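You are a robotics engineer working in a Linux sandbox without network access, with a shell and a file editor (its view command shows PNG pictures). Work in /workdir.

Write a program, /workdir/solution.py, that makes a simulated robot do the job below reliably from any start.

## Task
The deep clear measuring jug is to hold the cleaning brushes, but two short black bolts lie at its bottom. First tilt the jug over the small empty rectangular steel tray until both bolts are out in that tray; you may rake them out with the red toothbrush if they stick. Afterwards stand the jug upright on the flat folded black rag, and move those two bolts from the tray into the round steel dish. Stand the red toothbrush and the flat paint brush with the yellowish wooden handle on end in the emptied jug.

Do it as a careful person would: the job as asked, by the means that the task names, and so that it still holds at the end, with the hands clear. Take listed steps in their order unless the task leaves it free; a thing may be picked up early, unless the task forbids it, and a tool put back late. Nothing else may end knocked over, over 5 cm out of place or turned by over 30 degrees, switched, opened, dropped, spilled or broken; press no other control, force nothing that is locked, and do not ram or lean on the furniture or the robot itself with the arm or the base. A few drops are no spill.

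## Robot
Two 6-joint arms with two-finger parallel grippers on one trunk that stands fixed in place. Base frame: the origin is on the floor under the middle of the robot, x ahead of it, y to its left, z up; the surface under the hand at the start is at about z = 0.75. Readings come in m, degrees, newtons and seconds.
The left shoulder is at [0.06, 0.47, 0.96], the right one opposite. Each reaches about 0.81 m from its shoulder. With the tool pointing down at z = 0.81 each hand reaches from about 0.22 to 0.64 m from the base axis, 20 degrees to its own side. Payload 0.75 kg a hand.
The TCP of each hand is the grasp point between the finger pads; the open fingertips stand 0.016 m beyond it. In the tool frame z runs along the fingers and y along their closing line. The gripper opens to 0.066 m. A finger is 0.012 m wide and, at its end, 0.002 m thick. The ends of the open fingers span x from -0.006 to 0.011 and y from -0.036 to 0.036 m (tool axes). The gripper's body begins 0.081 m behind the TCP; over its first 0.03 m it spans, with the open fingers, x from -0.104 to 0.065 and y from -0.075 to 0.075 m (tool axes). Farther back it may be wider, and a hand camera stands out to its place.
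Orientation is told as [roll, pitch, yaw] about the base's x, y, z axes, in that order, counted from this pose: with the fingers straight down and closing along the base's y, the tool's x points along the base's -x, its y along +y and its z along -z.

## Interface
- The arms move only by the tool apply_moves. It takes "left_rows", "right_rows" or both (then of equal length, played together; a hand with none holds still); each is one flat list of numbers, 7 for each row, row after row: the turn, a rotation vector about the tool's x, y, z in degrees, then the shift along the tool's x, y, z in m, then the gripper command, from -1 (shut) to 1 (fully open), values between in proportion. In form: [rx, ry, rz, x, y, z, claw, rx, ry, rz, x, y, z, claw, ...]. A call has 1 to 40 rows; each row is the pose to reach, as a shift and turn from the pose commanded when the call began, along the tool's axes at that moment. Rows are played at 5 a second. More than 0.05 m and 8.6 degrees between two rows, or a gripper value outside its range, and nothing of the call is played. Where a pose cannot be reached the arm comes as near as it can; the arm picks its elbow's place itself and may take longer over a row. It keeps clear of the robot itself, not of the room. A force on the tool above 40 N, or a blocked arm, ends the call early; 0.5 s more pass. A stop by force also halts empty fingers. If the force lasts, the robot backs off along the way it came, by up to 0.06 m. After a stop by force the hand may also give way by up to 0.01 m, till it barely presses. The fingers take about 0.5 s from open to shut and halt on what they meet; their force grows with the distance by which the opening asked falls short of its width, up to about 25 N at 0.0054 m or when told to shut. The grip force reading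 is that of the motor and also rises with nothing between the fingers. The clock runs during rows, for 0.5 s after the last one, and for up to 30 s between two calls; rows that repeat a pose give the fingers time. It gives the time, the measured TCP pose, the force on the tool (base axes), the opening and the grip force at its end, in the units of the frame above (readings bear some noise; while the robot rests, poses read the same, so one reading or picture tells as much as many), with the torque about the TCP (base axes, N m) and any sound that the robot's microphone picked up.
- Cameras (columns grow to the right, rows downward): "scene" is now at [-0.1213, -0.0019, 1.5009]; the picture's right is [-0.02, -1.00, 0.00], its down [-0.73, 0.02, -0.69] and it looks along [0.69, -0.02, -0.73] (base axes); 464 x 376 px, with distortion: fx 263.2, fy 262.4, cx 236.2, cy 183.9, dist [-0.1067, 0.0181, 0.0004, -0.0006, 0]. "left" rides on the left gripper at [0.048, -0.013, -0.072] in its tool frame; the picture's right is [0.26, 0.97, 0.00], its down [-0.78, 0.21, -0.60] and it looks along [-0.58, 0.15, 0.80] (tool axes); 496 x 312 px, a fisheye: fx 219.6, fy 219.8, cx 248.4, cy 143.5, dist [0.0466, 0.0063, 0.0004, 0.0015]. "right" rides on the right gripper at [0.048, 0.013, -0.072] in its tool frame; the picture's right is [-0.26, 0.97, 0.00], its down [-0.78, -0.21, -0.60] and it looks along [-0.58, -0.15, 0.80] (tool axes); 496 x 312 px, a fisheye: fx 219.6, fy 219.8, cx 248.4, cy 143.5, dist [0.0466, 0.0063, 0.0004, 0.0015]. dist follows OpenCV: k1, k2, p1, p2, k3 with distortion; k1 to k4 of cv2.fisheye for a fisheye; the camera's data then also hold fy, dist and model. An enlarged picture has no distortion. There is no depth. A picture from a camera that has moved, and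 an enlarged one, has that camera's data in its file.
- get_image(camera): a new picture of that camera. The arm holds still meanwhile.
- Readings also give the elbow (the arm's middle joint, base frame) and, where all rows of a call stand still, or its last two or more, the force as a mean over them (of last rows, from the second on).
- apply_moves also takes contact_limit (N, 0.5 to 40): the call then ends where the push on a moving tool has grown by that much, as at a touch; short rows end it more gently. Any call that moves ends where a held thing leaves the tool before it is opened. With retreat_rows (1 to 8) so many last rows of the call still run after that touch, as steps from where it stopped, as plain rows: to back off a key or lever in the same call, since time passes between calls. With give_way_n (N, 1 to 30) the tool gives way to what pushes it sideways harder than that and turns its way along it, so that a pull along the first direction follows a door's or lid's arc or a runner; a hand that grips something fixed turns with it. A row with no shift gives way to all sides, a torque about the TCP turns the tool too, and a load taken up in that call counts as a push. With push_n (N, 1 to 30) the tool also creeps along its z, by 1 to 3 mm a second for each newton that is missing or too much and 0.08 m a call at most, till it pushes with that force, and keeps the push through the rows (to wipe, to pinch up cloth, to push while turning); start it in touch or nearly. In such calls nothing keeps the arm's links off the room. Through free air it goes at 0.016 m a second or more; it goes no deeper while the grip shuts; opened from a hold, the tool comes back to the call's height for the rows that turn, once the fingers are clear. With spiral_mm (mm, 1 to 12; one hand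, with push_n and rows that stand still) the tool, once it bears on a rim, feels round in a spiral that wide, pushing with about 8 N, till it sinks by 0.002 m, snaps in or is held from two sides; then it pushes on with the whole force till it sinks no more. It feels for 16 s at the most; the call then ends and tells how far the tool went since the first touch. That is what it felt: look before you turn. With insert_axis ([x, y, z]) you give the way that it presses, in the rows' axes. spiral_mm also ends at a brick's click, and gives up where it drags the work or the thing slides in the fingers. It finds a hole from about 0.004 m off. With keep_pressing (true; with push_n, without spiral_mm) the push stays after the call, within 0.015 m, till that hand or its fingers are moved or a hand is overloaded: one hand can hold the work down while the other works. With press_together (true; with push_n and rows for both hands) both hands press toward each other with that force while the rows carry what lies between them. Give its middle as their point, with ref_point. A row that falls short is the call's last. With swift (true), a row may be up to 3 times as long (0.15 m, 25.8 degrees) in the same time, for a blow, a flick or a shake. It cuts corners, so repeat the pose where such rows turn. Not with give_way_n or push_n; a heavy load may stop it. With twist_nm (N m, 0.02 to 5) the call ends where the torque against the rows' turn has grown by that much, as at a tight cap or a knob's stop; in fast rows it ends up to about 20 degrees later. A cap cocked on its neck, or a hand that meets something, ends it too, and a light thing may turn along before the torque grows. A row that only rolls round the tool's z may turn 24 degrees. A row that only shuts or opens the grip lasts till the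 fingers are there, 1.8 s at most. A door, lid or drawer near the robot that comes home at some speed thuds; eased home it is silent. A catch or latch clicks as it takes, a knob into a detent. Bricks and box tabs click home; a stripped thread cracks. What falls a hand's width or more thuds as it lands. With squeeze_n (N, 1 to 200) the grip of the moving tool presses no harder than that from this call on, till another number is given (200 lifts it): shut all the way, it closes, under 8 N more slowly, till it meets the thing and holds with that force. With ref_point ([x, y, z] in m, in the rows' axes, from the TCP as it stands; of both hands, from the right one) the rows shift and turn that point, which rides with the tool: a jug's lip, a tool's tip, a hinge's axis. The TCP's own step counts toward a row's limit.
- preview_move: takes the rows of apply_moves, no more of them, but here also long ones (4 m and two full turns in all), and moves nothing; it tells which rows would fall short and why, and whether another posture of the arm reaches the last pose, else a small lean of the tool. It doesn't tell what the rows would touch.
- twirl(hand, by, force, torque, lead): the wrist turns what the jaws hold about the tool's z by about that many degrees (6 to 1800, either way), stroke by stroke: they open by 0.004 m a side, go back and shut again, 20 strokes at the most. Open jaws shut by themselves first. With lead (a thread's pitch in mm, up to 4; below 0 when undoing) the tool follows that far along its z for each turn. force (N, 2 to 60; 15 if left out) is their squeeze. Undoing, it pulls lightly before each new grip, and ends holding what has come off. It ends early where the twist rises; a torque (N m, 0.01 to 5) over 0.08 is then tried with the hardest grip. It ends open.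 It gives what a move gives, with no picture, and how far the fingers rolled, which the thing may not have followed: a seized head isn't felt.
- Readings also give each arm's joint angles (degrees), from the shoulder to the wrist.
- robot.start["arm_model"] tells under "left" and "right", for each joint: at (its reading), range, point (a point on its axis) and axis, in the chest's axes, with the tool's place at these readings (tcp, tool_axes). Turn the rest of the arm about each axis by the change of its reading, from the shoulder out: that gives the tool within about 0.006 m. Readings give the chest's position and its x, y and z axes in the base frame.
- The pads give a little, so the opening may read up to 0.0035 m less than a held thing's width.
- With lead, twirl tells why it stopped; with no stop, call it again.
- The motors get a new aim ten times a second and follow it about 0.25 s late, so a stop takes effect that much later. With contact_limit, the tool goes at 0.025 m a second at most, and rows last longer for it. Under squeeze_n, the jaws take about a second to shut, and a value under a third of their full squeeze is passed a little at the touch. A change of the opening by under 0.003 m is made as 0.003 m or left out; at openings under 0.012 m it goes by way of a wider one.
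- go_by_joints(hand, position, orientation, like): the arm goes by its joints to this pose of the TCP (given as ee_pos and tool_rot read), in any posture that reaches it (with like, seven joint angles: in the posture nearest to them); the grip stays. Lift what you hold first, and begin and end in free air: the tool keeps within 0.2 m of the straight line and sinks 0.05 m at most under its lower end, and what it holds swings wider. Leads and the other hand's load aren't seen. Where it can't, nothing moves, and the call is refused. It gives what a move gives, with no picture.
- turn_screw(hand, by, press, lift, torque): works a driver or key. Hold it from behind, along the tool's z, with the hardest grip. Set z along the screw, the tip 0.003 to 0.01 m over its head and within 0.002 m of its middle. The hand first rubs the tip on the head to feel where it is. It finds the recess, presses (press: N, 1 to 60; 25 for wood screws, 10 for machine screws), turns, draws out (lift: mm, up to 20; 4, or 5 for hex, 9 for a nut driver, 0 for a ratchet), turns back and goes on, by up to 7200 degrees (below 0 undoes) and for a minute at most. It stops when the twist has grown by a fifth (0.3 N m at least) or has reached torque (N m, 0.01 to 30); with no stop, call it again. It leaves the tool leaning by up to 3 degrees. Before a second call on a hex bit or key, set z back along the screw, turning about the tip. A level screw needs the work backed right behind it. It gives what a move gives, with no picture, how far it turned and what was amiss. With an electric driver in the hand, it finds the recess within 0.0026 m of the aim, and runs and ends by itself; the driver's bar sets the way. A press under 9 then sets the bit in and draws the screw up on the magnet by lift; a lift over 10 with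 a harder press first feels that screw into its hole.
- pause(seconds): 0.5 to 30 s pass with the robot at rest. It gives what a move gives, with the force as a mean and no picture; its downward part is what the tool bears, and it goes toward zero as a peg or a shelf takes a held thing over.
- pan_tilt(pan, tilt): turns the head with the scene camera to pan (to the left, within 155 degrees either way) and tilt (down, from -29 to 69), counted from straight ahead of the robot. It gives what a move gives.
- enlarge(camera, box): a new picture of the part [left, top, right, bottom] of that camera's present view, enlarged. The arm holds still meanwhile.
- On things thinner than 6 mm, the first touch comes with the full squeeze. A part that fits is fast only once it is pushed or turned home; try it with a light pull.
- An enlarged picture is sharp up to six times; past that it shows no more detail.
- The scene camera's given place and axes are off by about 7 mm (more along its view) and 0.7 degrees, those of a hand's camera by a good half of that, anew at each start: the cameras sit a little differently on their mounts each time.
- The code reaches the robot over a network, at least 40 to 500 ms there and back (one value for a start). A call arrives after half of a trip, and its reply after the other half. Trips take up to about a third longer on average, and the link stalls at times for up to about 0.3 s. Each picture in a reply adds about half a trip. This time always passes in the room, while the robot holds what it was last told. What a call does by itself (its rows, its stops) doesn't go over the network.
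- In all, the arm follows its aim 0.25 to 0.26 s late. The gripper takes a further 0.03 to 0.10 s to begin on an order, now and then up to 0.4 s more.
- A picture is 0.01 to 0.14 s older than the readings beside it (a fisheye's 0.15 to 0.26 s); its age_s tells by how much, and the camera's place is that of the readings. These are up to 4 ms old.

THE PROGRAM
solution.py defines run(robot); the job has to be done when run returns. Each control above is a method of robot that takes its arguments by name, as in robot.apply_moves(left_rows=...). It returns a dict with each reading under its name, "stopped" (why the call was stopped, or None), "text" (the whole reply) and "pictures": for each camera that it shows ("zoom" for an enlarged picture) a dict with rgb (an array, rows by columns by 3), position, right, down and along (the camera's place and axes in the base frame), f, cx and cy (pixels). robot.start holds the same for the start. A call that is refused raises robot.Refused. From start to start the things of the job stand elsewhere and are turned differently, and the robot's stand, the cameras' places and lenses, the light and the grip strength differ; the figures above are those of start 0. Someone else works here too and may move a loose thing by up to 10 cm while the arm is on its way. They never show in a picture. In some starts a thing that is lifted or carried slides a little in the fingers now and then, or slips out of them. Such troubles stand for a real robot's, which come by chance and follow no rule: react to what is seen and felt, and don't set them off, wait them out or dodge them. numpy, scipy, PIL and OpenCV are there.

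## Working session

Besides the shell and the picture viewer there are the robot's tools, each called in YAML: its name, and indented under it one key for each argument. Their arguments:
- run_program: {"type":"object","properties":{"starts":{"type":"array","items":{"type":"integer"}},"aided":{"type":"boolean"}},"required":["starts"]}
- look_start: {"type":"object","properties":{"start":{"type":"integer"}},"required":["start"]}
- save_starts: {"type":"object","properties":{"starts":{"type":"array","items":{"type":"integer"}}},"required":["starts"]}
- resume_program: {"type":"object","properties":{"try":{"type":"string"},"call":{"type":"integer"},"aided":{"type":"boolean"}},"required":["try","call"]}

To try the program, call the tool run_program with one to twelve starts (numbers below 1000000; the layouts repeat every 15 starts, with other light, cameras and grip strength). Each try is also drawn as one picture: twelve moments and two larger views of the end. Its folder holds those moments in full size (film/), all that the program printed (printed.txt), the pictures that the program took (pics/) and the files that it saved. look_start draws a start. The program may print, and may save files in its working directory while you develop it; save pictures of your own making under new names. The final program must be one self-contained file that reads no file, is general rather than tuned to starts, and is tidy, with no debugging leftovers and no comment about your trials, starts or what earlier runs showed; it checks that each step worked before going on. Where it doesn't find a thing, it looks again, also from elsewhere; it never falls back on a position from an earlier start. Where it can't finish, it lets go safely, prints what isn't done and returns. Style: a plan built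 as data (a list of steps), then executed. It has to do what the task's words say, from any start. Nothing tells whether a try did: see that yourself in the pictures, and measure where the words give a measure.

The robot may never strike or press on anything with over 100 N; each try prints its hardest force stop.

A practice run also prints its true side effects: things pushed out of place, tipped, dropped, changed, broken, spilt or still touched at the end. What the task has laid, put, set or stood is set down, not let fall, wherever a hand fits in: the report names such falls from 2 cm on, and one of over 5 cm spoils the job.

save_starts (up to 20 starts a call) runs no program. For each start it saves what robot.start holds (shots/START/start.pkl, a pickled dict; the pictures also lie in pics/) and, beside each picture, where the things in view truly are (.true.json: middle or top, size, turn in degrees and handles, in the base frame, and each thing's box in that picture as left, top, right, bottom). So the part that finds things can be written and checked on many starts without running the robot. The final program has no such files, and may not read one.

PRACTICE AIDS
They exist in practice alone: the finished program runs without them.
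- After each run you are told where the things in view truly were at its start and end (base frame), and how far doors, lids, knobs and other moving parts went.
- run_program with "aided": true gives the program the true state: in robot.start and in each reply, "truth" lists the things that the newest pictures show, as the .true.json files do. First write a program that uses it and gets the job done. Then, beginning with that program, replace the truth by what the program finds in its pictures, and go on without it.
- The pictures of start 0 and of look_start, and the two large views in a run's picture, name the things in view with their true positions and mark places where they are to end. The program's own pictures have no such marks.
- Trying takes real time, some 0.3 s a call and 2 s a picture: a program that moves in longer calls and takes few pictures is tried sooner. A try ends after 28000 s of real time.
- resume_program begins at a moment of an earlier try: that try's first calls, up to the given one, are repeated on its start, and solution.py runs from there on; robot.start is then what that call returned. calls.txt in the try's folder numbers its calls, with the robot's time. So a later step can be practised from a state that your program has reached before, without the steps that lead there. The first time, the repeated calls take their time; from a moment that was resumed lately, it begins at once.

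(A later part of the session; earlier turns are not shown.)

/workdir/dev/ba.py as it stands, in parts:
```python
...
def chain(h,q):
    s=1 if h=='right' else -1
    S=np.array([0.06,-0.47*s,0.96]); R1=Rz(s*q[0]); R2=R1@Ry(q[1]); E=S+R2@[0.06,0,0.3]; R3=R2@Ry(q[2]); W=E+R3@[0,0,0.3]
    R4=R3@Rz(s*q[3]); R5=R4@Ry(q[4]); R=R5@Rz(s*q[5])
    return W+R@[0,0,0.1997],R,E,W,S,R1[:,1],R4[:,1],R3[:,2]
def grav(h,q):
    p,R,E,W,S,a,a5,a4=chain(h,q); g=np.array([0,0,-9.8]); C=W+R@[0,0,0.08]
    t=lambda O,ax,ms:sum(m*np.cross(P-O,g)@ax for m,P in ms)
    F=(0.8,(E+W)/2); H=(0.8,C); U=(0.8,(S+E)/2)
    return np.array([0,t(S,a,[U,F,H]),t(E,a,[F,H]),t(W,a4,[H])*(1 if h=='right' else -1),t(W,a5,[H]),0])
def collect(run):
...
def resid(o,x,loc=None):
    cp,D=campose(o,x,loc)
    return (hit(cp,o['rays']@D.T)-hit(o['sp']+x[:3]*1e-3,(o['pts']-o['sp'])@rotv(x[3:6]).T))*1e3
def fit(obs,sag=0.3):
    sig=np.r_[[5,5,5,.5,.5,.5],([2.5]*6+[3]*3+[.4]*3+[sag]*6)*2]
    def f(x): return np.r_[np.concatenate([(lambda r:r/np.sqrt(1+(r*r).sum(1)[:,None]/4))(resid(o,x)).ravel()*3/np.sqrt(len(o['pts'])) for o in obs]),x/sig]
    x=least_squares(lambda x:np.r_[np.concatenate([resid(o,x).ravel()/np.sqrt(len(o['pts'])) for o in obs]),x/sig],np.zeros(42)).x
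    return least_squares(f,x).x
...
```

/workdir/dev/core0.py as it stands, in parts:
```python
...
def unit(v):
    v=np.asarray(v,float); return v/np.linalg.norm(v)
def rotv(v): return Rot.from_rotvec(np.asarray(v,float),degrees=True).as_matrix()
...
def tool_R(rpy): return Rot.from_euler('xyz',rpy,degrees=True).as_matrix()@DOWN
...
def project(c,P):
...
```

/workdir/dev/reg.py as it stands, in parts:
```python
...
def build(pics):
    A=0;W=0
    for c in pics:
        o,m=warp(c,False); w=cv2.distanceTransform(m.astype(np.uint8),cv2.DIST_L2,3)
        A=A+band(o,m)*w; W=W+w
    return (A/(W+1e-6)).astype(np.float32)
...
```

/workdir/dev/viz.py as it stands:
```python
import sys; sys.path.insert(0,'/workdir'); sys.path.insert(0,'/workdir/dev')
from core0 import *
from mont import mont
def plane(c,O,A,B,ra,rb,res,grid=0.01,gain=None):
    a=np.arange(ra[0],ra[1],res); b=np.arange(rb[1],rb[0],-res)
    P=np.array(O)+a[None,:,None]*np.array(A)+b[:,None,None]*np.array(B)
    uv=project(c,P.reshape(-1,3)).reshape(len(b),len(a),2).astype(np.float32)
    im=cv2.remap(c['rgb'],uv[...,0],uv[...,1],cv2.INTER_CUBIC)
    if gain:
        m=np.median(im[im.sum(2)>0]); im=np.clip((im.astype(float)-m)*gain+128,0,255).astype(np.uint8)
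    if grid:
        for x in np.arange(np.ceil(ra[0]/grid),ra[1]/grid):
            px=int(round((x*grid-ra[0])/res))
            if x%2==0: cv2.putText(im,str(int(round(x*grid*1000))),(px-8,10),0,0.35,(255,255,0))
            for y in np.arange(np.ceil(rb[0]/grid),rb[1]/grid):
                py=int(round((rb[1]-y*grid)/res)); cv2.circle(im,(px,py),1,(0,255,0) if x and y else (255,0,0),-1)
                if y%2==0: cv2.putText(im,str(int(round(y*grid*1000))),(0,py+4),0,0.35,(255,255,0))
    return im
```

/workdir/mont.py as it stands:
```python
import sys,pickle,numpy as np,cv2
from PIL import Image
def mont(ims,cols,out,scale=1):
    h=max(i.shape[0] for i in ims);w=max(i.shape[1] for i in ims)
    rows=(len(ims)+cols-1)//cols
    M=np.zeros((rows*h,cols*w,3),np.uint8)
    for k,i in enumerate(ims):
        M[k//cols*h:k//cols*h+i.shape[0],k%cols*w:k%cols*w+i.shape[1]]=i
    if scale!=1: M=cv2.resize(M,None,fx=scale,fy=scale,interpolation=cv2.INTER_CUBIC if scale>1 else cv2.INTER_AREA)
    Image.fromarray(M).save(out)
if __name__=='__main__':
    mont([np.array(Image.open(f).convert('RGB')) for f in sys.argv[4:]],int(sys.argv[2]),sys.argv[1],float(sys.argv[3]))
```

View /workdir/v/a.png

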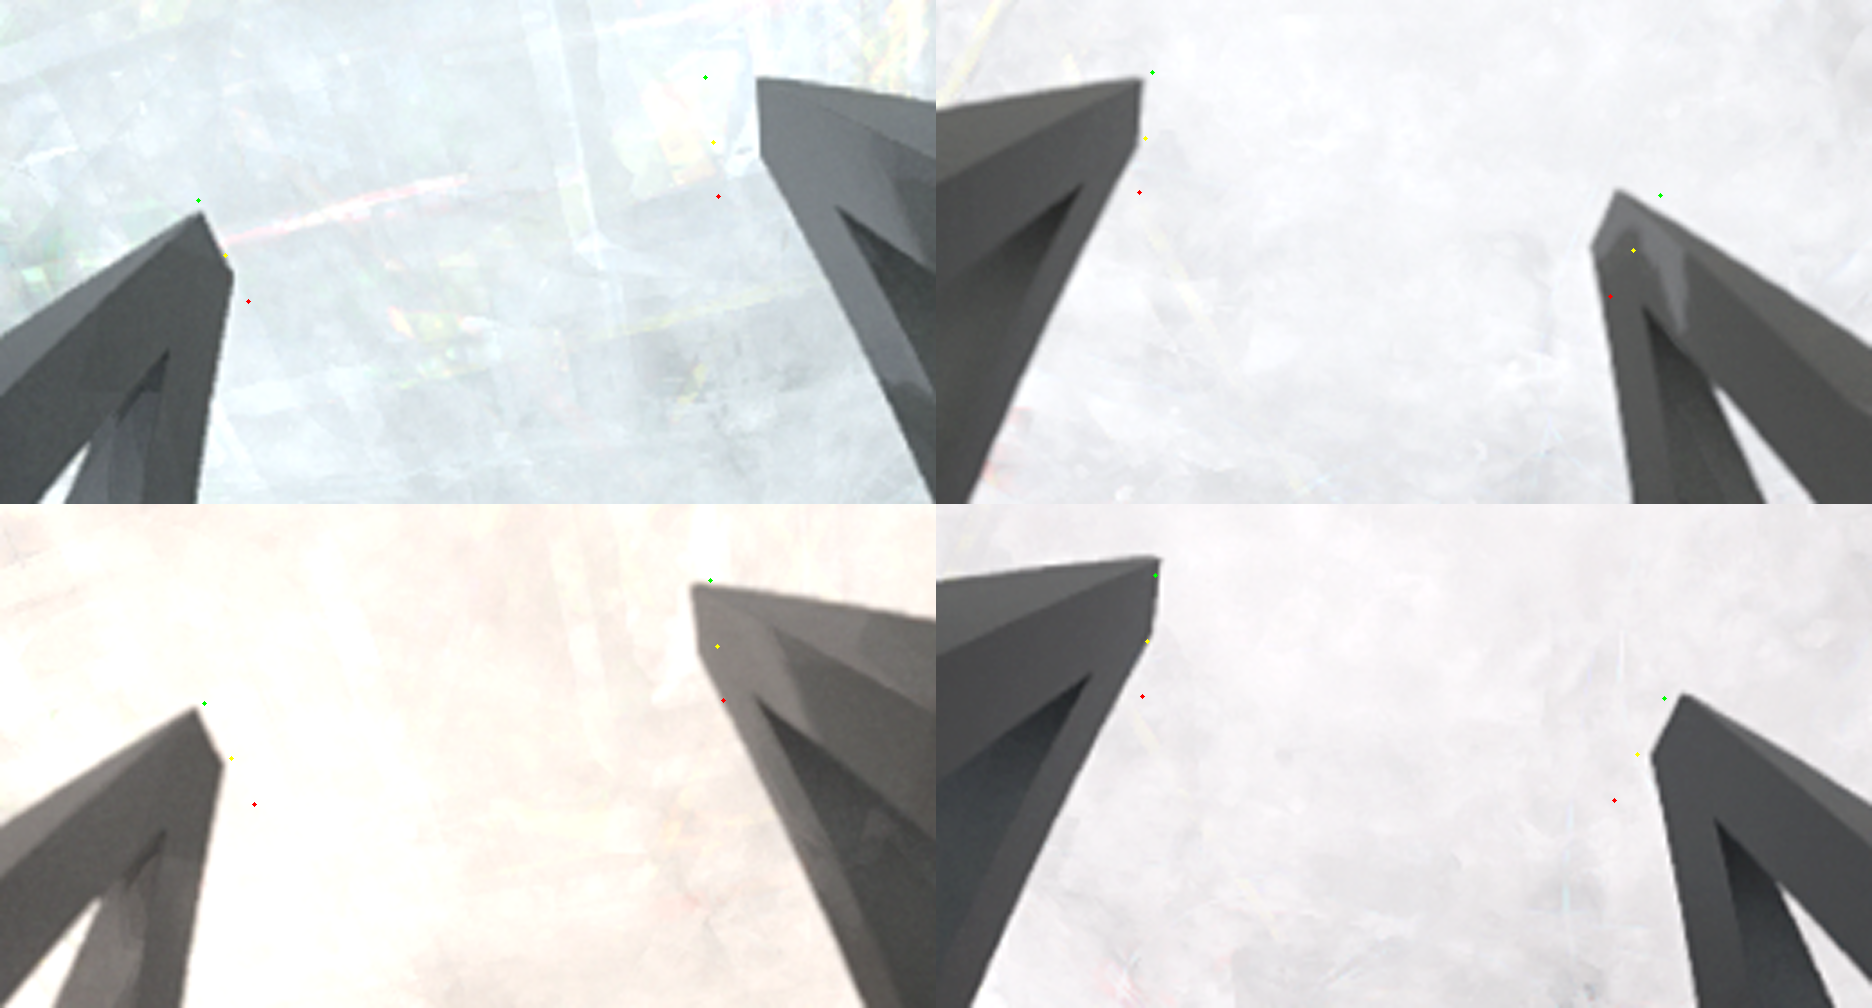

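```bash
cd /workdir/dev; cat > t4.py <<'E'
from ba import *
import ba
from scipy.ndimage import map_coordinates
np.set_printoptions(suppress=True,linewidth=200,precision=2)
def campose(o,x,loc=None):
    a=x[6:24] if o['h']=='right' else x[24:42]
    if 'g' not in o: o['g']=grav(o['h'],o['q']); o['T0']=chain(o['h'],o['q'])[:2]
    p0,R0=o['T0']; p1,R1=chain(o['h'],o['q']+a[:6]+np.array([0,0,0,a[15],a[16],0])*o['g']/10)[:2]; D=R1@R0.T
    p=o['p']+p1-p0+a[12:15]*1e-3
    if loc is not None: p=p+loc[:3]*1e-3; D=rotv(loc[3:])@D
    return p+D@(o['cp']-o['p']+o['R']@a[6:9]*1e-3), D@rotv(o['R']@a[9:12])
ba.campose=campose
data=[]
for s in(0,1,4):
    run=f'/workdir/runs/006_start{s}'; obs=collect(run)[1:]
    x=fit(obs,5.); print(s,x[:6],'\n',x[6:24],'\n',x[24:])
    locs=np.array([least_squares(lambda l:np.r_[resid(o,x,l).ravel(),l/[5,5,5,1,1,1]],np.zeros(6),loss='soft_l1').x for o in obs]); print(' local rms',np.sqrt((locs**2).mean(0)))
    L=pickle.load(open(run+'/log.pkl','rb'))
    for h,a in(('right',x[6:24]),('left',x[24:])):
        ls=[l for l in L if l['cam']==h]; l=ls[0]; p=np.array(l['read'][h+'_ee_pos']); R=tool_R(l['read'][h+'_tool_rot'])
        c=dict(l['pic']); c['position']=R.T@(c['position']-p)
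        for k in('right','down','along'): c[k]=rotv(a[9:12])@R.T@c[k]
        c['g']=np.percentile([l['pic']['rgb'].mean(2) for l in ls],75,axis=0); c['w']=l['read'][h+'_gripper_width']
        data.append((c,a[6:9]))
pickle.dump(data,open('/workdir/v/fing.pkl','wb'))
E
time python3 t4.py
cat > t5.py <<'E'
from viz import *
from scipy.ndimage import map_coordinates
from scipy.optimize import least_squares
np.set_printoptions(suppress=True,linewidth=200,precision=2)
data=pickle.load(open('/workdir/v/fing.pkl','rb'))
def model(m,w):
    x1,x2,z,cx,ax,ay,y0=m; P=[];T=[]
    for s in(-1,1):
        a=np.array([x1,s*(w/2e-3+y0),z]); b=np.array([x2,s*(w/2e-3+y0),z])
        for o,d,ts in((a,np.array([ax,s*ay,-1]),np.linspace(3,20,8)),(a,b-a,np.linspace(.2,.8,8)),(b,np.array([cx,0,-1]),np.linspace(3,25,8))):
            for t in ts: P.append(o+t*d); T.append(unit(d))
    return np.array(P)*1e-3,np.array(T)
m=np.array([10.5,0.,16,-0.5,0.15,0.3,0.]); ts=np.array([d[1] for d in data])
for it,S in enumerate((14,8,4,3,3)):
    obs=[]
    for (c,_),t in zip(data,ts):
        P,T=model(m,c['w']); uv=project(c,P-t*1e-3); d=project(c,P+T*1e-4-t*1e-3)-uv; n=np.c_[-d[:,1],d[:,0]]; n/=np.linalg.norm(n,axis=1)[:,None]
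        k=np.arange(-S,S+.01,.1); q=uv[:,None]+k[None,:,None]*n[:,None]
        g=map_coordinates(c['g'],[q[...,1],q[...,0]],order=3); e=abs(g[:,10:]-g[:,:-10]).argmax(1)+5
        obs.append((uv+k[e][:,None]*n,n))
    def f(v):
        r=[((project(c,model(v[:7],c['w'])[0]-t*1e-3)-o)*n).sum(1) for (c,_),t,(o,n) in zip(data,v[7:].reshape(-1,3),obs)]
        return np.r_[np.concatenate(r),((v[7:].reshape(-1,3)-[d[1] for d in data])/[1,1,4]).ravel(),(v[2]-16)*10,v[6]*10]
    s=least_squares(f,np.r_[m,ts.ravel()],loss='soft_l1'); m=s.x[:7]; ts=s.x[7:].reshape(-1,3); print(m,np.median(abs(s.fun)))
print(np.c_[ts,[d[1] for d in data]])
E
python3 t5.py
```

```text
0 [-7.21  5.88  9.93 -0.06  0.23 -0.33] 
 [ 0.48  0.15  0.12 -1.59  3.55  0.04 -3.   -2.88  3.99 -0.04 -0.26  0.02  6.57 -4.16 -4.35 -0.05 -3.17  0.  ] 
 [-0.4   0.08  0.01  2.33  0.89 -3.54  2.61  2.99 -5.91 -0.36  0.    0.04  0.65 -1.72  2.78 -0.43  3.39  0.  ]
 local rms [0.83 0.9  0.63 0.18 0.17 0.13]
1 [-2.9   1.97  0.96 -0.73  0.03  0.02] 
 [ 0.02 -0.14 -0.43 -0.27  0.97 -0.41 -0.88  1.36 -0.89 -0.47  0.12 -0.04  1.85  0.35 -0.82 -0.06  4.06 -0.  ] 
 [ 0.6   0.17 -0.1  -2.12  0.02 -4.45 -4.28 -0.44  1.64  0.11 -0.32  0.13  1.04 -2.33 -0.38 -2.16 -2.55  0.  ]
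 local rms [0.91 0.89 0.87 0.21 0.19 0.16]
4 [ 4.08  1.68  3.72 -0.31 -0.01  0.31] 
 [-0.67  0.35 -0.7   1.59 -0.68  1.3   6.11  6.53 -0.57  0.09 -0.13 -0.04 -3.36 -1.52  0.54 -0.47  0.37 -0.  ] 
 [ 0.41  0.01 -0.08 -0.62 -1.19  0.75  0.34 -0.35  1.36 -0.21 -0.41 -0.01 -0.72 -0.16 -1.08 -1.49 -0.16  0.  ]
 local rms [0.88 0.73 0.72 0.2  0.21 0.2 ]
[ 9.36 -1.33 16.   -0.1   0.17  0.47  0.  ] 0.3933742194462857
[ 9.42 -1.09 16.   -0.17  0.15  0.6   0.  ] 0.30697103085269273
[ 9.44 -1.05 16.   -0.18  0.15  0.61  0.  ] 0.31815655960460465
[ 9.44 -1.06 16.   -0.18  0.15  0.6   0.  ] 0.3081137918053499
[ 9.44 -1.06 16.   -0.18  0.15  0.61  0.  ] 0.3027376965762779
[[-3.55 -3.99  7.64 -3.   -2.88  3.99]
 [ 2.25  2.22 -7.31  2.61  2.99 -5.91]
 [-1.4   1.31 -1.77 -0.88  1.36 -0.89]
 [-4.18 -0.23  1.99 -4.28 -0.44  1.64]
 [ 7.05  6.62 -0.71  6.11  6.53 -0.57]
 [ 0.92  0.27  1.62  0.34 -0.35  1.36]]
real	0m20.508s
user	0m26.453s
sys	0m1.213s
```

```bash
mkdir -p /workdir/src; cd /workdir/src; cat > 10_geometry.py <<'E'
# ---------------------------------------------------------------- geometry

UP = np.array([0.0, 0.0, 1.0])


class Trouble(Exception):
    """A step could not be done as planned."""


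def unit(v):
    v = np.asarray(v, float)
    return v / (np.linalg.norm(v, axis=-1, keepdims=True) + 1e-12)


def wrap(angle):
    return (angle + 180.0) % 360.0 - 180.0


def turn(vector):
    """Rotation matrix of a rotation vector in degrees."""
    return cv2.Rodrigues(np.radians(np.asarray(vector, float)))[0]


def turn_vector(matrix):
    return Rotation.from_matrix(matrix).as_rotvec(degrees=True)


def about_y(angle):
    c, s = math.cos(math.radians(angle)), math.sin(math.radians(angle))
    return np.array([[c, 0.0, s], [0.0, 1.0, 0.0], [-s, 0.0, c]])


def about_z(angle):
    c, s = math.cos(math.radians(angle)), math.sin(math.radians(angle))
    return np.array([[c, -s, 0.0], [s, c, 0.0], [0.0, 0.0, 1.0]])


def heading(angle):
    return about_z(angle)[:, 0]


def bearing(v):
    return math.degrees(math.atan2(v[1], v[0]))


def span(a, b):
    """Distance between two points as seen from above."""
    return math.hypot(a[0] - b[0], a[1] - b[1])


def at_height(point, z):
    return np.array([point[0], point[1], z])


def aim(azimuth, lean=0.0, roll=0.0):
    """Tool axes: fingers down, leaned toward the azimuth, then rolled about themselves."""
    return about_z(azimuth) @ about_y(180.0 - lean) @ about_z(roll)


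class Pose:
    """A place p with axes R."""

    def __init__(self, p, R):
        self.p, self.R = np.array(p, float), np.array(R, float)

    def __matmul__(self, other):
        return Pose(self.p + self.R @ other.p, self.R @ other.R)

    def __call__(self, points):
        return np.asarray(points, float) @ self.R.T + self.p

    def inverse(self):
        return Pose(-self.R.T @ self.p, self.R.T)

    def shifted(self, by):
        return Pose(self.p + by, self.R)

    def toward(self, other, share):
        swing = turn_vector(other.R @ self.R.T)
        return Pose(self.p + share * (other.p - self.p), turn(share * swing) @ self.R)

    def gap(self, other):
        """Distance in m and angle in degrees to another pose."""
        cosine = (np.trace(other.R @ self.R.T) - 1) / 2
        return np.linalg.norm(other.p - self.p), math.degrees(math.acos(min(1.0, max(-1.0, cosine))))

    @property
    def yaw(self):
        return bearing(self.R[:, 0])

    @property
    def tilt(self):
        return math.degrees(math.acos(min(1.0, max(-1.0, self.R[2, 2]))))


def lying(x, y, yaw, z=TABLE):
    return Pose([x, y, z], about_z(yaw))


E
cat > 00_head.py <<'E'
"""Empty a measuring jug of two bolts, put the bolts in a dish and stand two brushes in the jug.

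The program first calibrates its arms and cameras against each other on the grain of the bench.
It then finds each thing by its outline and colours, and works through a list of steps, each of
which is checked in new pictures before the next one begins.
"""
import itertools
import math
from collections import namedtuple

import cv2
import numpy as np
from scipy.optimize import least_squares
from scipy.spatial.transform import Rotation

TABLE = 0.75                                # height of the bench
BENCH = (0.15, 0.88, -0.62, 0.62)           # x and y range in which things are sought
HANDS = ("right", "left")


E
cat > 20_views.py <<'E'
# ---------------------------------------------------------------- pictures

class Grid:
    """A level raster: rows run along x, columns along y."""

    def __init__(self, bounds, step):
        self.step = step
        self.xs = np.arange(bounds[0], bounds[1], step)
        self.ys = np.arange(bounds[2], bounds[3], step)
        self.shape = (len(self.xs), len(self.ys))

    @classmethod
    def around(cls, centre, radius, step):
        return cls((centre[0] - radius, centre[0] + radius, centre[1] - radius, centre[1] + radius), step)

    def points(self, z):
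        x, y = np.meshgrid(self.xs, self.ys, indexing="ij")
        return np.stack([x, y, np.full_like(x, z)], -1)

    def place(self, row, column):
        return np.stack([self.xs[0] + row * self.step, self.ys[0] + column * self.step], -1)


class View:
    """A picture with the pose of its camera; `free` marks the pixels that show the room."""

    def __init__(self, picture, pose=None):
        self.picture = picture
        self.rgb = np.ascontiguousarray(picture["rgb"])
        axes = np.array([picture[k] for k in ("right", "down", "along")], float).T
        self.pose = pose or Pose(picture["position"], Rotation.from_matrix(axes).as_matrix())
        self.focal = np.array([picture["f"], picture.get("fy", picture["f"])], float)
        self.centre = np.array([picture["cx"], picture["cy"]], float)
        self.lens = picture.get("model")
        self.free = np.zeros(self.rgb.shape[:2], np.uint8)
        self.free[2:-2, 2:-2] = 1
        if self.lens == "fisheye":
            v, u = np.indices(self.free.shape)
            self.free[np.hypot(u - self.centre[0], v - self.centre[1]) > 0.48 * self.free.shape[1]] = 0

    @property
    def log_grey(self):
        return np.log(self.rgb.mean(2, dtype=np.float32) + 8)

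    def project(self, points):
        x, y, z = np.moveaxis((np.asarray(points, float) - self.pose.p) @ self.pose.R, -1, 0)
        if self.lens == "fisheye":
            r = np.hypot(x, y) + 1e-12
            t = np.arctan2(r, z)
            gain = t * np.polyval([*self.picture["dist"][::-1], 1.0], t * t) / r
            u, v = gain * x, gain * y
        else:
            u, v = x / np.maximum(z, 1e-3), y / np.maximum(z, 1e-3)
            if self.lens:
                k1, k2, p1, p2, k3 = self.picture["dist"]
                r2 = u * u + v * v
                gain = np.polyval([k3, k2, k1, 1.0], r2)
                u, v = (u * gain + 2 * p1 * u * v + p2 * (r2 + 2 * u * u),
                        v * gain + 2 * p2 * u * v + p1 * (r2 + 2 * v * v))
        return np.stack([u, v], -1) * self.focal + self.centre

    def shows(self, points):
        return pick_pixels(self.free, self.project(points), cv2.INTER_NEAREST) > 0

    def flatten(self, image, grid, z):
        """The image as seen from above on the level z, and where that is known."""
        pixels = self.project(grid.points(z))
        return pick_pixels(image, pixels), pick_pixels(self.free, pixels, cv2.INTER_NEAREST)

    def box(self, points):
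        """The part of this picture that holds the points, or None if they lie outside it."""
        pixels = self.project(points).reshape(-1, 2)
        size = np.array(self.free.shape[::-1])
        low, high = np.clip(pixels.min(0), 0, size - 1), np.clip(pixels.max(0), 0, size - 1)
        return [int(v) for v in (*low, *np.ceil(high))] if (high - low).min() > 8 else None


def pick_pixels(image, pixels, how=cv2.INTER_LINEAR):
    """Values of an image at an array of pixel positions; zero outside it."""
    shape = pixels.shape[:-1]
    flat = np.clip(pixels, -1e4, 1e4).astype(np.float32).reshape(-1, shape[-1] if shape else 1, 2)
    return cv2.remap(image, flat, None, how).reshape(shape + image.shape[2:])


def blur(image, sigma):
    return cv2.GaussianBlur(image, (0, 0), sigma)


def blur_within(image, mask, sigma):
    return blur(image * mask, sigma) / (blur(mask, sigma) + 1e-6)


def disc(radius):
    return cv2.getStructuringElement(cv2.MORPH_ELLIPSE, (2 * radius + 1, 2 * radius + 1))


def meet_level(origin, rays, z=TABLE):
    return origin + rays * ((z - origin[2]) / rays[..., 2])[..., None]


E
cat > 30_arm.py <<'E'
# ---------------------------------------------------------------- arms

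JOINTS = [0, 1, 3, 4, 5, 6]                 # the readings that belong to real joints
FULL_OPENING = 0.066


class Linkage:
    """Kinematics of one arm: a waist, two links in a plane and a ball wrist."""

    def __init__(self, model, chest):
        point = np.array(model["point"], float)
        self.sense = float(np.sign(model["axis"][0][2]))
        self.shoulder = np.array(chest) + point[1]
        upper = point[3] - point[1]
        self.upper = np.linalg.norm(upper)
        self.fore = np.linalg.norm(point[5] - point[3])
        self.hand = np.linalg.norm(np.array(model["tcp"]) - point[5])
        outward = upper @ heading(self.sense * model["at"][0])
        self.kink = math.degrees(math.atan2(outward, upper[2])) - model["at"][1]
        self.low, self.high = np.array(model["range"], float)[JOINTS].T

    def joints_at(self, q):
        """Elbow, wrist and the pose of the tool."""
        plane = about_z(self.sense * q[0])
        elbow = self.shoulder + self.upper * (plane @ about_y(q[1] + self.kink))[:, 2]
        fore = plane @ about_y(q[1] + q[2])
        wrist = elbow + self.fore * fore[:, 2]
        R = fore @ about_z(self.sense * q[3]) @ about_y(q[4]) @ about_z(self.sense * q[5])
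        return elbow, wrist, Pose(wrist + self.hand * R[:, 2], R)

    def forward(self, q):
        return self.joints_at(q)[2]

    def place_wrist(self, wrist):
        """The first three joints, or None beyond a nearly stretched arm."""
        way = wrist - self.shoulder
        cosine = (way @ way - self.upper ** 2 - self.fore ** 2) / (2 * self.upper * self.fore)
        if abs(cosine) > 0.975:
            return None
        bend = math.acos(cosine)
        lift = (math.atan2(math.hypot(way[0], way[1]), way[2])
                - math.atan2(self.fore * math.sin(bend), self.upper + self.fore * cosine))
        return np.array([self.sense * bearing(way), math.degrees(lift) - self.kink,
                         math.degrees(bend) + self.kink])

    def inverse(self, pose):
        """Joint angles with the wrist bent downward, or None."""
        q = self.place_wrist(pose.p - self.hand * pose.R[:, 2])
        if q is None:
            return None
        M = (about_z(self.sense * q[0]) @ about_y(q[1] + q[2])).T @ pose.R
        return np.array([*q, self.sense * bearing(M[:, 2]), math.degrees(math.acos(np.clip(M[2, 2], -1, 1))),
                         self.sense * bearing([-M[2, 0], M[2, 1]])])


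class Arm:
    """Moves one arm in calibrated coordinates and keeps track of what it was told."""

    def __init__(self, rig, name):
        self.rig, self.name = rig, name
        self.links = Linkage(rig.reading["arm_model"][name], rig.reading["chest position"])
        self.errors = np.zeros(15)          # joint zeros, base place, camera place, camera turn
        self.told = self.read_pose
        self.claw = 1.0

    @property
    def read_pose(self):
        reading = self.rig.reading
        R = Rotation.from_euler("xyz", reading[self.name + "_tool_rot"], degrees=True).as_matrix()
        return Pose(reading[self.name + "_ee_pos"], R @ aim(0))

    @property
    def angles(self):
        return np.array(self.rig.reading[self.name + "_joint angles"], float)[JOINTS]

    @property
    def opening(self):
        return self.rig.reading[self.name + "_gripper_width"]

    @property
    def pose(self):
        return self.corrected(self.angles, self.read_pose, self.errors)

    def corrected(self, angles, read, errors):
        """Where the tool really is at these readings."""
        change = self.links.forward(angles + errors[:6]) @ self.links.forward(angles).inverse()
        return (change @ read).shifted(errors[6:9] * 1e-3)

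    def camera_pose(self, angles, read, given, errors):
        """Where the hand camera really is, from the pose given with its picture."""
        mount = read.inverse() @ given
        mount = Pose(mount.p + errors[9:12] * 1e-3, turn(errors[12:15]) @ mount.R)
        return self.corrected(angles, read, errors) @ mount

    def solve(self, pose):
        """Joint readings at which the tool really has this pose, or None."""
        q = self.links.inverse(pose.shifted(-self.errors[6:9] * 1e-3))
        return None if q is None else q - self.errors[:6]

    def slack(self, pose):
        """Degrees left to the nearest joint limit or to a straight wrist; below zero if out of reach."""
        q = self.solve(pose)
        if q is None:
            return -90.0
        return min((q - self.links.low).min(), (self.links.high - q).min(), q[4] - 10.0)

    def can_follow(self, poses, margin=4.0):
        """Whether the poses can be reached one after another without a jump of the wrist."""
        if any(self.slack(pose) < margin for pose in poses):
            return False
        return len(poses) < 2 or np.abs(np.diff([self.solve(p) for p in poses], axis=0)).max() < 60

    def order_for(self, pose):
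        q = self.solve(pose)
        if q is None:
            raise Trouble(f"the {self.name} hand cannot reach {pose.p.round(2)}")
        return self.links.forward(q)

    def play(self, orders, **options):
        """Sends poses as rows. Raises Trouble if the robot stops on the way."""
        for first in range(0, len(orders), 40):
            part = orders[first:first + 40]
            back = self.told.inverse()
            rows = [[*turn_vector((back @ o).R), *(back @ o).p, self.claw] for o in part]
            reply = self.rig.call("apply_moves", **{self.name + "_rows": np.ravel(rows).tolist()}, **options)
            self.told = part[-1]
            if reply["stopped"] or self.told.gap(self.read_pose)[0] > 0.04:
                self.told = self.read_pose
                raise Trouble(f"the {self.name} arm was stopped: {reply['stopped']}")

    def run_through(self, orders, speed, spin):
        """Plays a chain of poses at so many m and degrees a row, with a soft start and end."""
        chain = [self.told, *orders]
        gaps = np.array([a.gap(b) for a, b in zip(chain, chain[1:])])
        marks = np.r_[0.0, np.cumsum(np.maximum(gaps[:, 0] / speed, gaps[:, 1] / spin) + 1e-6)]
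        count = int(marks[-1] + 2) if marks[-1] > 1 else 1
        steps = np.minimum(1.0, 0.5 * np.minimum(np.arange(count) + 1, count - np.arange(count)))
        rows = []
        for mark in np.cumsum(steps) * marks[-1] / steps.sum():
            k = min(np.searchsorted(marks, mark), len(chain) - 1)
            rows.append(chain[k - 1].toward(chain[k], (mark - marks[k - 1]) / (marks[k] - marks[k - 1])))
        self.play(rows + rows[-1:])

    def follow(self, poses, speed=0.03, spin=7.0):
        self.run_through([self.order_for(pose) for pose in poses], speed, spin)

    def nudge(self, target, speed=0.01):
        """Adds what the tool still lacks to the order, so that the joints' lag is kept."""
        now = self.pose
        self.run_through([Pose(self.told.p + target.p - now.p, target.R @ now.R.T @ self.told.R)], speed, 5.0)

    def settle(self, target, within=0.0015, tries=4):
        """Nudges the tool until it rests at the target."""
        for _ in range(tries):
            distance, angle = self.pose.gap(target)
            if distance < within and angle < 1.2:
                break
            self.nudge(target)

    def travel(self, target, floor, outline, speed=0.04):
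        """Goes to a pose by turning each wrist joint the short way, the outline staying over the floor."""
        links = self.links
        start, end = self.angles, self.solve(target)
        if end is None:
            raise Trouble(f"the {self.name} hand cannot reach {target.p.round(2)}")
        (_, first, a), (_, last, b) = links.joints_at(start), links.joints_at(end)
        orders = []
        for share in np.linspace(0, 1, 25):
            wrist, q = first + share * (last - first), start + share * (end - start)
            for _ in range(3):
                lowest = links.forward(q)(outline)[:, 2].min()
                placed = links.place_wrist(wrist + UP * max(0.0, floor - lowest))
                if placed is not None:
                    q[:3] = placed
                    wrist = links.joints_at(q)[1] if lowest < floor else wrist
            orders.append(links.forward(q))
        self.run_through(orders + [b], speed, 8.0)

    def set_opening(self, width):
        self.claw = float(np.clip(2 * width / FULL_OPENING - 1, -1, 1))
        self.play([self.told] * 3)


E
cat > 40_calibration.py <<'E'
# ---------------------------------------------------------------- calibration

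Shot = namedtuple("Shot", "arm angles read view")
SCENE_SPREAD = np.array([6, 6, 7, 0.5, 0.5, 0.5])
ARM_SPREAD = np.array([0.5, 0.5, 0.5, 2.5, 2.5, 3.0, 4, 4, 4, 4, 4, 4, 0.3, 0.3, 0.3])
GRAIN_GRID = Grid(BENCH, 0.0015)


def fingertip_edges(opening):
    """Points on the outline of both fingertips, and the outline's direction, in tool axes."""
    points, directions = [], []
    for side in (-1, 1):
        near, far = np.array([[0.0094, side * opening / 2, 0.016], [-0.0011, side * opening / 2, 0.016]])
        for start, way, shares in ((near, [0.15, side * 0.6, -1], np.linspace(0.003, 0.02, 8)),
                                   (near, far - near, np.linspace(0.2, 0.8, 8)),
                                   (far, [-0.18, 0, -1], np.linspace(0.003, 0.025, 8))):
            points += [start + share * np.array(way) for share in shares]
            directions += [unit(way)] * len(shares)
    return np.array(points), np.array(directions)


def image_normals(view, points, directions):
    pixels = view.project(points)
    along = unit(view.project(points + 1e-4 * directions) - pixels)
    return pixels, np.stack([-along[..., 1], along[..., 0]], -1)


def find_camera_shift(shots, opening):
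    """How far the hand camera sits off its given place, in mm, judged by the fingertips in its view."""
    grey = blur(np.percentile([s.view.log_grey for s in shots], 80, axis=0).astype(np.float32), 0.7)
    view = View(shots[0].view.picture, shots[0].read.inverse() @ shots[0].view.pose)
    points, directions = fingertip_edges(opening)

    def steps(shifts, offsets):
        pixels, normals = image_normals(view, points - 1e-3 * shifts[:, None], directions)
        there = pixels[:, :, None] + offsets[:, None] * normals[:, :, None]
        ahead, behind = (pick_pixels(grey, (there + s * normals[:, :, None]).reshape(len(shifts), -1, 2))
                         for s in (1.0, -1.0))
        return pixels, normals, np.abs(ahead - behind).reshape(there.shape[:3])

    trials = np.array(list(itertools.product(np.arange(-14, 14.1), np.arange(-14, 14.1), np.arange(-15, 16, 1.5))))
    shift = trials[np.minimum(steps(trials, np.zeros(1))[2], 0.4).sum((1, 2)).argmax()]
    offsets = np.arange(-3, 3.01, 0.1)
    for _ in range(2):
        pixels, normals, strength = (a[0] for a in steps(shift[None], offsets))
        edge = pixels + offsets[strength.argmax(1), None] * normals
        shift = least_squares(lambda s: ((view.project(points - 1e-3 * s) - edge) * normals).sum(1),
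                              shift, loss="soft_l1", f_scale=0.5).x
    return shift


def bench_grain(view):
    """The fine mottle of the bare bench as seen from above, with strong edges left out."""
    grid = GRAIN_GRID
    grey, known = view.flatten(view.log_grey, grid, TABLE)
    way = grid.points(TABLE) - view.pose.p
    known &= (way ** 2).sum(2) / (view.pose.p[2] - TABLE) < 0.0045 * view.focal[0]
    known &= grey > np.log(45.0)
    mask = known.astype(np.float32)
    rough = np.abs(blur_within(grey, mask, 1.2) - blur_within(grey, mask, 4)) > 0.06
    edges = cv2.morphologyEx(rough.astype(np.uint8) & known, cv2.MORPH_OPEN, np.ones((2, 2), np.uint8))
    mask *= 1 - cv2.dilate(edges, disc(3))
    grain = blur_within(grey, mask, 1.2) - blur_within(grey, mask, 4)
    return grain / np.sqrt(blur_within(grain * grain, mask, 4) + 0.004 ** 2) * mask, mask


def grain_map(views):
    total, weight = 0.0, 1e-6
    for view in views:
        grain, mask = bench_grain(view)
        total, weight = total + grain * mask, weight + mask
    return (total / weight).astype(np.float32)


def match_grain(bench, view, reach):
    """Pairs of a ray of the view, in camera axes, and the point of the bench map that it shows."""
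    half = 14
    grain, mask = bench_grain(view)
    cover = cv2.blur(mask, (2 * half + 1, 2 * half + 1))
    edge, pairs = half + reach, []
    for i, j in itertools.product(*(range(edge, n - edge, 11) for n in grain.shape)):
        if cover[i, j] < 0.7:
            continue
        fit = cv2.matchTemplate(bench[i - edge:i + edge + 1, j - edge:j + edge + 1],
                                grain[i - half:i + half + 1, j - half:j + half + 1], cv2.TM_CCOEFF_NORMED)
        _, best, _, (b, a) = cv2.minMaxLoc(fit)
        if best > 0.45 and 0 < a < 2 * reach and 0 < b < 2 * reach:
            da = (fit[a + 1, b] - fit[a - 1, b]) / (4 * best - 2 * (fit[a + 1, b] + fit[a - 1, b]) + 1e-9)
            db = (fit[a, b + 1] - fit[a, b - 1]) / (4 * best - 2 * (fit[a, b + 1] + fit[a, b - 1]) + 1e-9)
            pairs.append([i, j, i + a + da - reach, j + b + db - reach])
    pairs = np.array(pairs).reshape(-1, 4)
    seen, mapped = (np.c_[GRAIN_GRID.place(*pairs[:, k:k + 2].T), np.full(len(pairs), TABLE)] for k in (0, 2))
    return (seen - view.pose.p) @ view.pose.R, mapped


def adjusted(pose, change):
    """A pose shifted by three mm values and turned by three degree values."""
    return Pose(pose.p + change[:3] * 1e-3, turn(change[3:6]) @ pose.R)


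def agreeing_pairs(pose, rays, mapped):
    """Keeps the largest set of pairs that one small correction of the camera pose explains."""
    def misses(change):
        camera = adjusted(pose, change)
        return (meet_level(camera.p, rays @ camera.R.T) - mapped)[:, :2] * 1e3

    if len(rays) < 15:
        return rays[:0], mapped[:0]
    spread = np.array([15, 15, 15, 3, 3, 4.0])
    first = misses(np.zeros(6))
    slope = np.stack([(misses(0.01 * axis) - first) / 0.01 for axis in np.eye(6)], -1)
    chance, guesses = np.random.default_rng(0), []
    for _ in range(600):
        three = chance.choice(len(rays), 3, replace=False)
        guesses.append(np.linalg.lstsq(np.r_[slope[three].reshape(6, 6), np.diag(1 / spread)],
                                       np.r_[-first[three].ravel(), np.zeros(6)], rcond=None)[0])
    change = max(guesses, key=lambda g: np.exp(-((first + slope @ g) ** 2).sum(1) / 10).sum())
    for limit in (6.0, 3.5, 2.5):
        good = np.linalg.norm(misses(change), axis=1) < limit
        change = least_squares(lambda c: np.r_[misses(c)[good].ravel(), c / spread], change).x
    good &= good.sum() >= 15
    return rays[good], mapped[good]


def calibrate(scene_views, shots, camera_shifts):
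    """Errors of the head camera and of each arm that make all pictures of the bench agree.

    Returns them with the number of pairs in each shot that they explain.
    """
    bench, eye = grain_map(scene_views), scene_views[0].pose
    blocks = {name: slice(6 + 15 * k, 21 + 15 * k) for k, name in enumerate(HANDS)}
    spread, expected = np.r_[SCENE_SPREAD, ARM_SPREAD, ARM_SPREAD], np.zeros(36)
    for name, shift in camera_shifts.items():
        expected[blocks[name]][9:12], spread[blocks[name]][9:12] = shift, 0.7

    def camera(shot, x):
        return shot.arm.camera_pose(shot.angles, shot.read, shot.view.pose, x[blocks[shot.arm.name]])

    def on_map(shot, x):
        return eye @ adjusted(eye, x[:6]).inverse() @ camera(shot, x)

    def misses(shot, rays, mapped, x):
        hand, head = camera(shot, x), adjusted(eye, x[:6])
        there = meet_level(head.p, (mapped - eye.p) @ eye.R @ head.R.T)
        return (meet_level(hand.p, rays @ hand.R.T) - there)[:, :2] * 1e3

    def cost(x, pairs, softness):
        parts = [(x - expected) / spread]
        for shot, (rays, mapped) in zip(shots, pairs):
            miss = misses(shot, rays, mapped, x)
            damped = miss / np.sqrt(1 + (miss ** 2).sum(1, keepdims=True) / softness ** 2)
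            parts.append(damped.ravel() * 4 / math.sqrt(len(rays) + 30))
        return np.concatenate(parts)

    x = expected.copy()
    for reach in (40, 10, 6):
        views = [View(shot.view.picture, on_map(shot, x)) for shot in shots]
        pairs = [agreeing_pairs(view.pose, *match_grain(bench, view, reach)) for view in views]
        for softness in (30.0, 6.0, 2.0) if reach > 10 else (2.0,):
            x = least_squares(cost, x, args=(pairs, softness), x_scale=spread, ftol=1e-5).x
    support = [int((np.linalg.norm(misses(shot, *pair, x), axis=1) < 3.0).sum()) for shot, pair in zip(shots, pairs)]
    return x[:6], {name: x[block] for name, block in blocks.items()}, support


E
cat > 50_rig.py <<'E'
# ---------------------------------------------------------------- the robot as a whole

CRUISE = TABLE + 0.20                       # an empty hand travels above this height


class Rig:
    """Both arms and the three cameras, in one calibrated frame."""

    def __init__(self, robot):
        self.robot = robot
        self.reading = dict(robot.start)
        self.arms = {name: Arm(self, name) for name in HANDS}
        self.head_error = np.zeros(6)
        self.wide = {name: View(robot.start["pictures"][name]) for name in ("scene", *HANDS)}
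        self.mounts = {name: self.arms[name].read_pose.inverse() @ self.wide[name].pose for name in HANDS}

    def call(self, control, **arguments):
        try:
            reply = getattr(self.robot, control)(**arguments)
        except self.robot.Refused as refusal:
            raise Trouble(f"{control} was refused: {refusal}") from refusal
        self.reading.update(reply)
        return reply

    def picture(self, camera, box=None):
        if box is None:
            return self.call("get_image", camera=camera)["pictures"][camera]
        return self.call("enlarge", camera=camera, box=box)["pictures"]["zoom"]

    def eye(self, camera, given=None):
        """The calibrated pose of a camera."""
        if camera == "scene":
            return adjusted(given or self.wide[camera].pose, self.head_error)
        arm = self.arms[camera]
        return arm.camera_pose(arm.angles, arm.read_pose, arm.read_pose @ self.mounts[camera], arm.errors)

    def look(self, camera, points=None):
        """A calibrated view: the whole picture, or an enlargement that holds the points."""
        box = None
        if points is not None:
            box = View(self.wide[camera].picture, self.eye(camera)).box(points)
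        return View(self.picture(camera, box), self.eye(camera))

    def park(self, name):
        """Takes an empty hand to its own side, out of the head camera's way."""
        arm = self.arms[name]
        rest = Pose(arm.links.shoulder + [0.2, -0.16 * arm.links.sense, 0.14], aim(-35 * arm.links.sense))
        if arm.pose.gap(rest)[0] > 0.03:
            arm.travel(rest, CRUISE, hand_outline(arm.opening))

    def survey(self):
        """Enlarged head views that together cover the bench."""
        x0, x1, y0, y1 = BENCH
        xs, ys = (x0, 0.5, x1), np.linspace(y0, y1, 4)
        return [self.look("scene", [[x, y, TABLE] for x in xs[i:i + 2] for y in ys[j:j + 2]])
                for i in range(2) for j in range(3)]

    def calibration_shots(self, name, stations):
        arm, shots = self.arms[name], []
        sense = arm.links.sense
        for x, y, z, azimuth, lean in stations:
            arm.travel(Pose([x, y * sense, z], aim(azimuth * sense, lean)), CRUISE - 0.01, hand_outline(arm.opening))
            self.call("pause", seconds=0.5)
            shots.append(Shot(arm, arm.angles, arm.read_pose, View(self.picture(name))))
        self.park(name)
        return shots

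    def calibrate(self):
        """Measures the errors of arms and cameras. Returns the survey in the calibrated frame."""
        self.call("pan_tilt", pan=0.0, tilt=55.0)
        for name in HANDS:
            self.park(name)
        self.wide["scene"] = View(self.picture("scene"))
        views, shots = self.survey(), []
        for stations in CALIBRATION_STATIONS:
            for name in HANDS:
                shots += self.calibration_shots(name, stations)
            shifts = {name: find_camera_shift([s for s in shots if s.arm.name == name], arm.opening)
                      for name, arm in self.arms.items()}
            head_error, errors, support = calibrate(views, shots, shifts)
            if all(sum(n >= 30 for n, s in zip(support, shots) if s.arm.name == name) >= 3 for name in HANDS):
                self.head_error = head_error
                for name, arm in self.arms.items():
                    arm.errors = errors[name]
                return [View(view.picture, self.eye("scene")) for view in views]
        raise Trouble("the hand cameras do not recognise the bench")


# x, y, z, azimuth and lean of the right hand; mirrored for the left. The second set is a reserve.
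CALIBRATION_STATIONS = (
    ((0.52, -0.30, 0.97, 30, 5), (0.42, -0.20, 0.97, 100, 10), (0.30, -0.05, 0.97, 20, 0),
     (0.36, -0.12, 0.98, 170, -15), (0.33, -0.22, 0.97, 60, -20)),
    ((0.45, -0.10, 0.98, 40, 0), (0.55, -0.40, 0.98, 70, 0), (0.30, -0.15, 0.97, 0, 0),
     (0.40, -0.25, 0.98, 130, 0)))


def hand_outline(opening):
    return np.array([[x, y, z] for x in (-0.104, 0.065) for y in (-0.075, 0.075) for z in (-0.081, -0.15)]
                    + [[0.0, side * opening / 2, 0.016] for side in (-1, 1)])


E
cd /workdir; cat > dev/hook.py <<'E'


# ---- development only
import pickle as _pk, time as _time
_LOG=[]
np.set_printoptions(suppress=True,linewidth=200,precision=3)
_call=Rig.call
def _logged(self,control,**a):
    r=_call(self,control,**a); _logged.n+=1
    if control in('apply_moves','go_by_joints'):
        for h in HANDS:
            if h+'_rows' in a or a.get('hand')==h:
                arm=self.arms[h]; P=arm.pose
                print(f"  #{_logged.n} t={r['clock']} {h[0]} n={len(a.get(h+'_rows',[]))//7} p={P.p.round(4)} z={P.R[:,2].round(2)} q={arm.angles.round()} w={r[h+'_gripper_width']} gf={r[h+'_finger_force']} F={r[h+'_ft_force']}",
                      *[l for l in r['text'].split('\n') if not l.startswith(('left_','right_','chest','head','clock','left joints','right joints'))])
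    if r.get('pictures'):
        cam=a['camera']; pic=next(iter(r['pictures'].values())); e=self.eye(cam)
        _LOG.append(dict(n=_logged.n,cam=cam,pic=pic,eye=(e.p,e.R),truth=r.get('truth'),tag=_logged.tag,
                         read={k:v for k,v in self.reading.items() if k not in('pictures','truth','text')},
                         errors={h:x.errors.copy() for h,x in self.arms.items()},head=self.head_error.copy()))
    return r
_logged.n=0; _logged.tag=''
Rig.call=_logged
_calibrate=calibrate
def calibrate(views,shots,shifts):
    t=_time.process_time(); out=_calibrate(views,shots,shifts)
    print('shifts',shifts,'\nhead',out[0].round(2),'\nright',out[1]['right'].round(2),'\nleft',out[1]['left'].round(2),'\nsupport',out[2],'cpu',round(_time.process_time()-t,1))
    return out
def _save(): _pk.dump(_LOG,open('log.pkl','wb'))
E
cat > dev/e4.py <<'E'
def run(robot):
    rig=Rig(robot)
    try:
        rig.calibrate()
        _logged.tag='after'
        arm=rig.arms['left']
        eye=rig.eye('scene')
        for name,w in(('side',0.02),('front',0.066),('front',0.012)):
            p=np.array([0.3,0.15,1.0]); d=unit(p-eye.p); z=unit(np.cross(np.cross(d,-UP),d)); 
            R=np.c_[np.cross(d,z),d,z] if name=='side' else np.c_[-d,np.cross(z,-d),z]
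            T=Pose(p,R); print(name,arm.solve(T))
            arm.travel(T,CRUISE,hand_outline(.066)); arm.set_opening(w)
            for k in range(4):
                print('gap',arm.pose.gap(T),(arm.pose.p-T.p)*1000); arm.nudge(T)
            rig.look('scene',T(hand_outline(0.066)))
    finally: _save()
E
cat > build.sh <<'E'
#!/bin/bash
# build.sh            -> final file;  build.sh extra.py ... -> with development hooks
cd /workdir
if [ $# -eq 0 ]; then cat src/*.py > solution.py; else cat src/*.py dev/hook.py "$@" > solution.py; fi
cat src/*.py > dev/sol.py
python3 -m py_compile solution.py
E
chmod +x build.sh; ./build.sh dev/e4.py; cd dev; python3 - <<'E'
from sol import *
import pickle
class R: start=pickle.load(open('/workdir/shots/3/start.pkl','rb'))
rig=Rig(R)
for h,a in rig.arms.items():
    print(a.links.kink,a.links.upper,a.links.fore,a.links.hand,a.links.forward(a.angles).gap(a.read_pose),a.solve(a.pose),a.angles)
    for st in CALIBRATION_STATIONS:
        for x,y,z,az,l in st: P=Pose([x,y*a.links.sense,z],aim(az*a.links.sense,l)); print(a.slack(P),None if a.solve(P) is None else a.solve(P).round())
E
```

```text
11.226587718955976 0.30584397983285533 0.30000121666419954 0.19970891317114514 (np.float64(0.0005869204005529545), 0.09308111274937167) [49.61861919  3.18145144 81.87086759 -0.09687068 95.52273922 49.50847114] [49.7  3.2 81.9 -0.1 95.5 49.5]
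46.0587577073268 [ 20.  24.  74.   1.  77. -10.]
52.02820683415118 [ 33.  17.  86.  10.  74. -70.]
42.41178732596444 [60. 26. 70. -0. 84. 40.]
53.00925770460536 [  55.   17.   85.  -14.   73. -111.]
30.686768228513003 [ 45.  17.  87.  -5.  95. -14.]
29.84300950071062 [43. 40. 44. -0. 95.  3.]
38.985009360852615 [  8.  28.  64.   0.  87. -62.]
50.64957406697498 [53. 10. 95. -0. 75. 53.]
48.502700274128216 [ 33.  10.  92.   0.  77. -97.]
11.229331472442578 0.3058570254220099 0.2999858329988268 0.19971747544969617 (np.float64(0.0003770090507346872), 0.0940332161603064) [ 6.06680756e+01  1.90155871e+01  6.02302443e+01 -8.44001511e-02
  1.01511227e+02  6.05499465e+01] [ 60.6  19.   60.3   0.  101.5  60.5]
46.04568926320201 [ 20.  24.  74.   1.  77. -10.]
52.02226675134568 [ 33.  17.  86.  10.  74. -70.]
42.38793538847956 [60. 26. 70. -0. 84. 40.]
52.99111860793866 [  55.   17.   85.  -14.   73. -111.]
30.67236114040412 [ 45.  17.  87.  -5.  95. -14.]
29.796918576356973 [43. 40. 44. -0. 96.  3.]
38.98004742069142 [  8.  29.  64.   0.  87. -62.]
50.639177289815194 [53. 10. 95. -0. 75. 53.]
48.49551242227939 [ 33.  10.  92.   0.  78. -97.]
```

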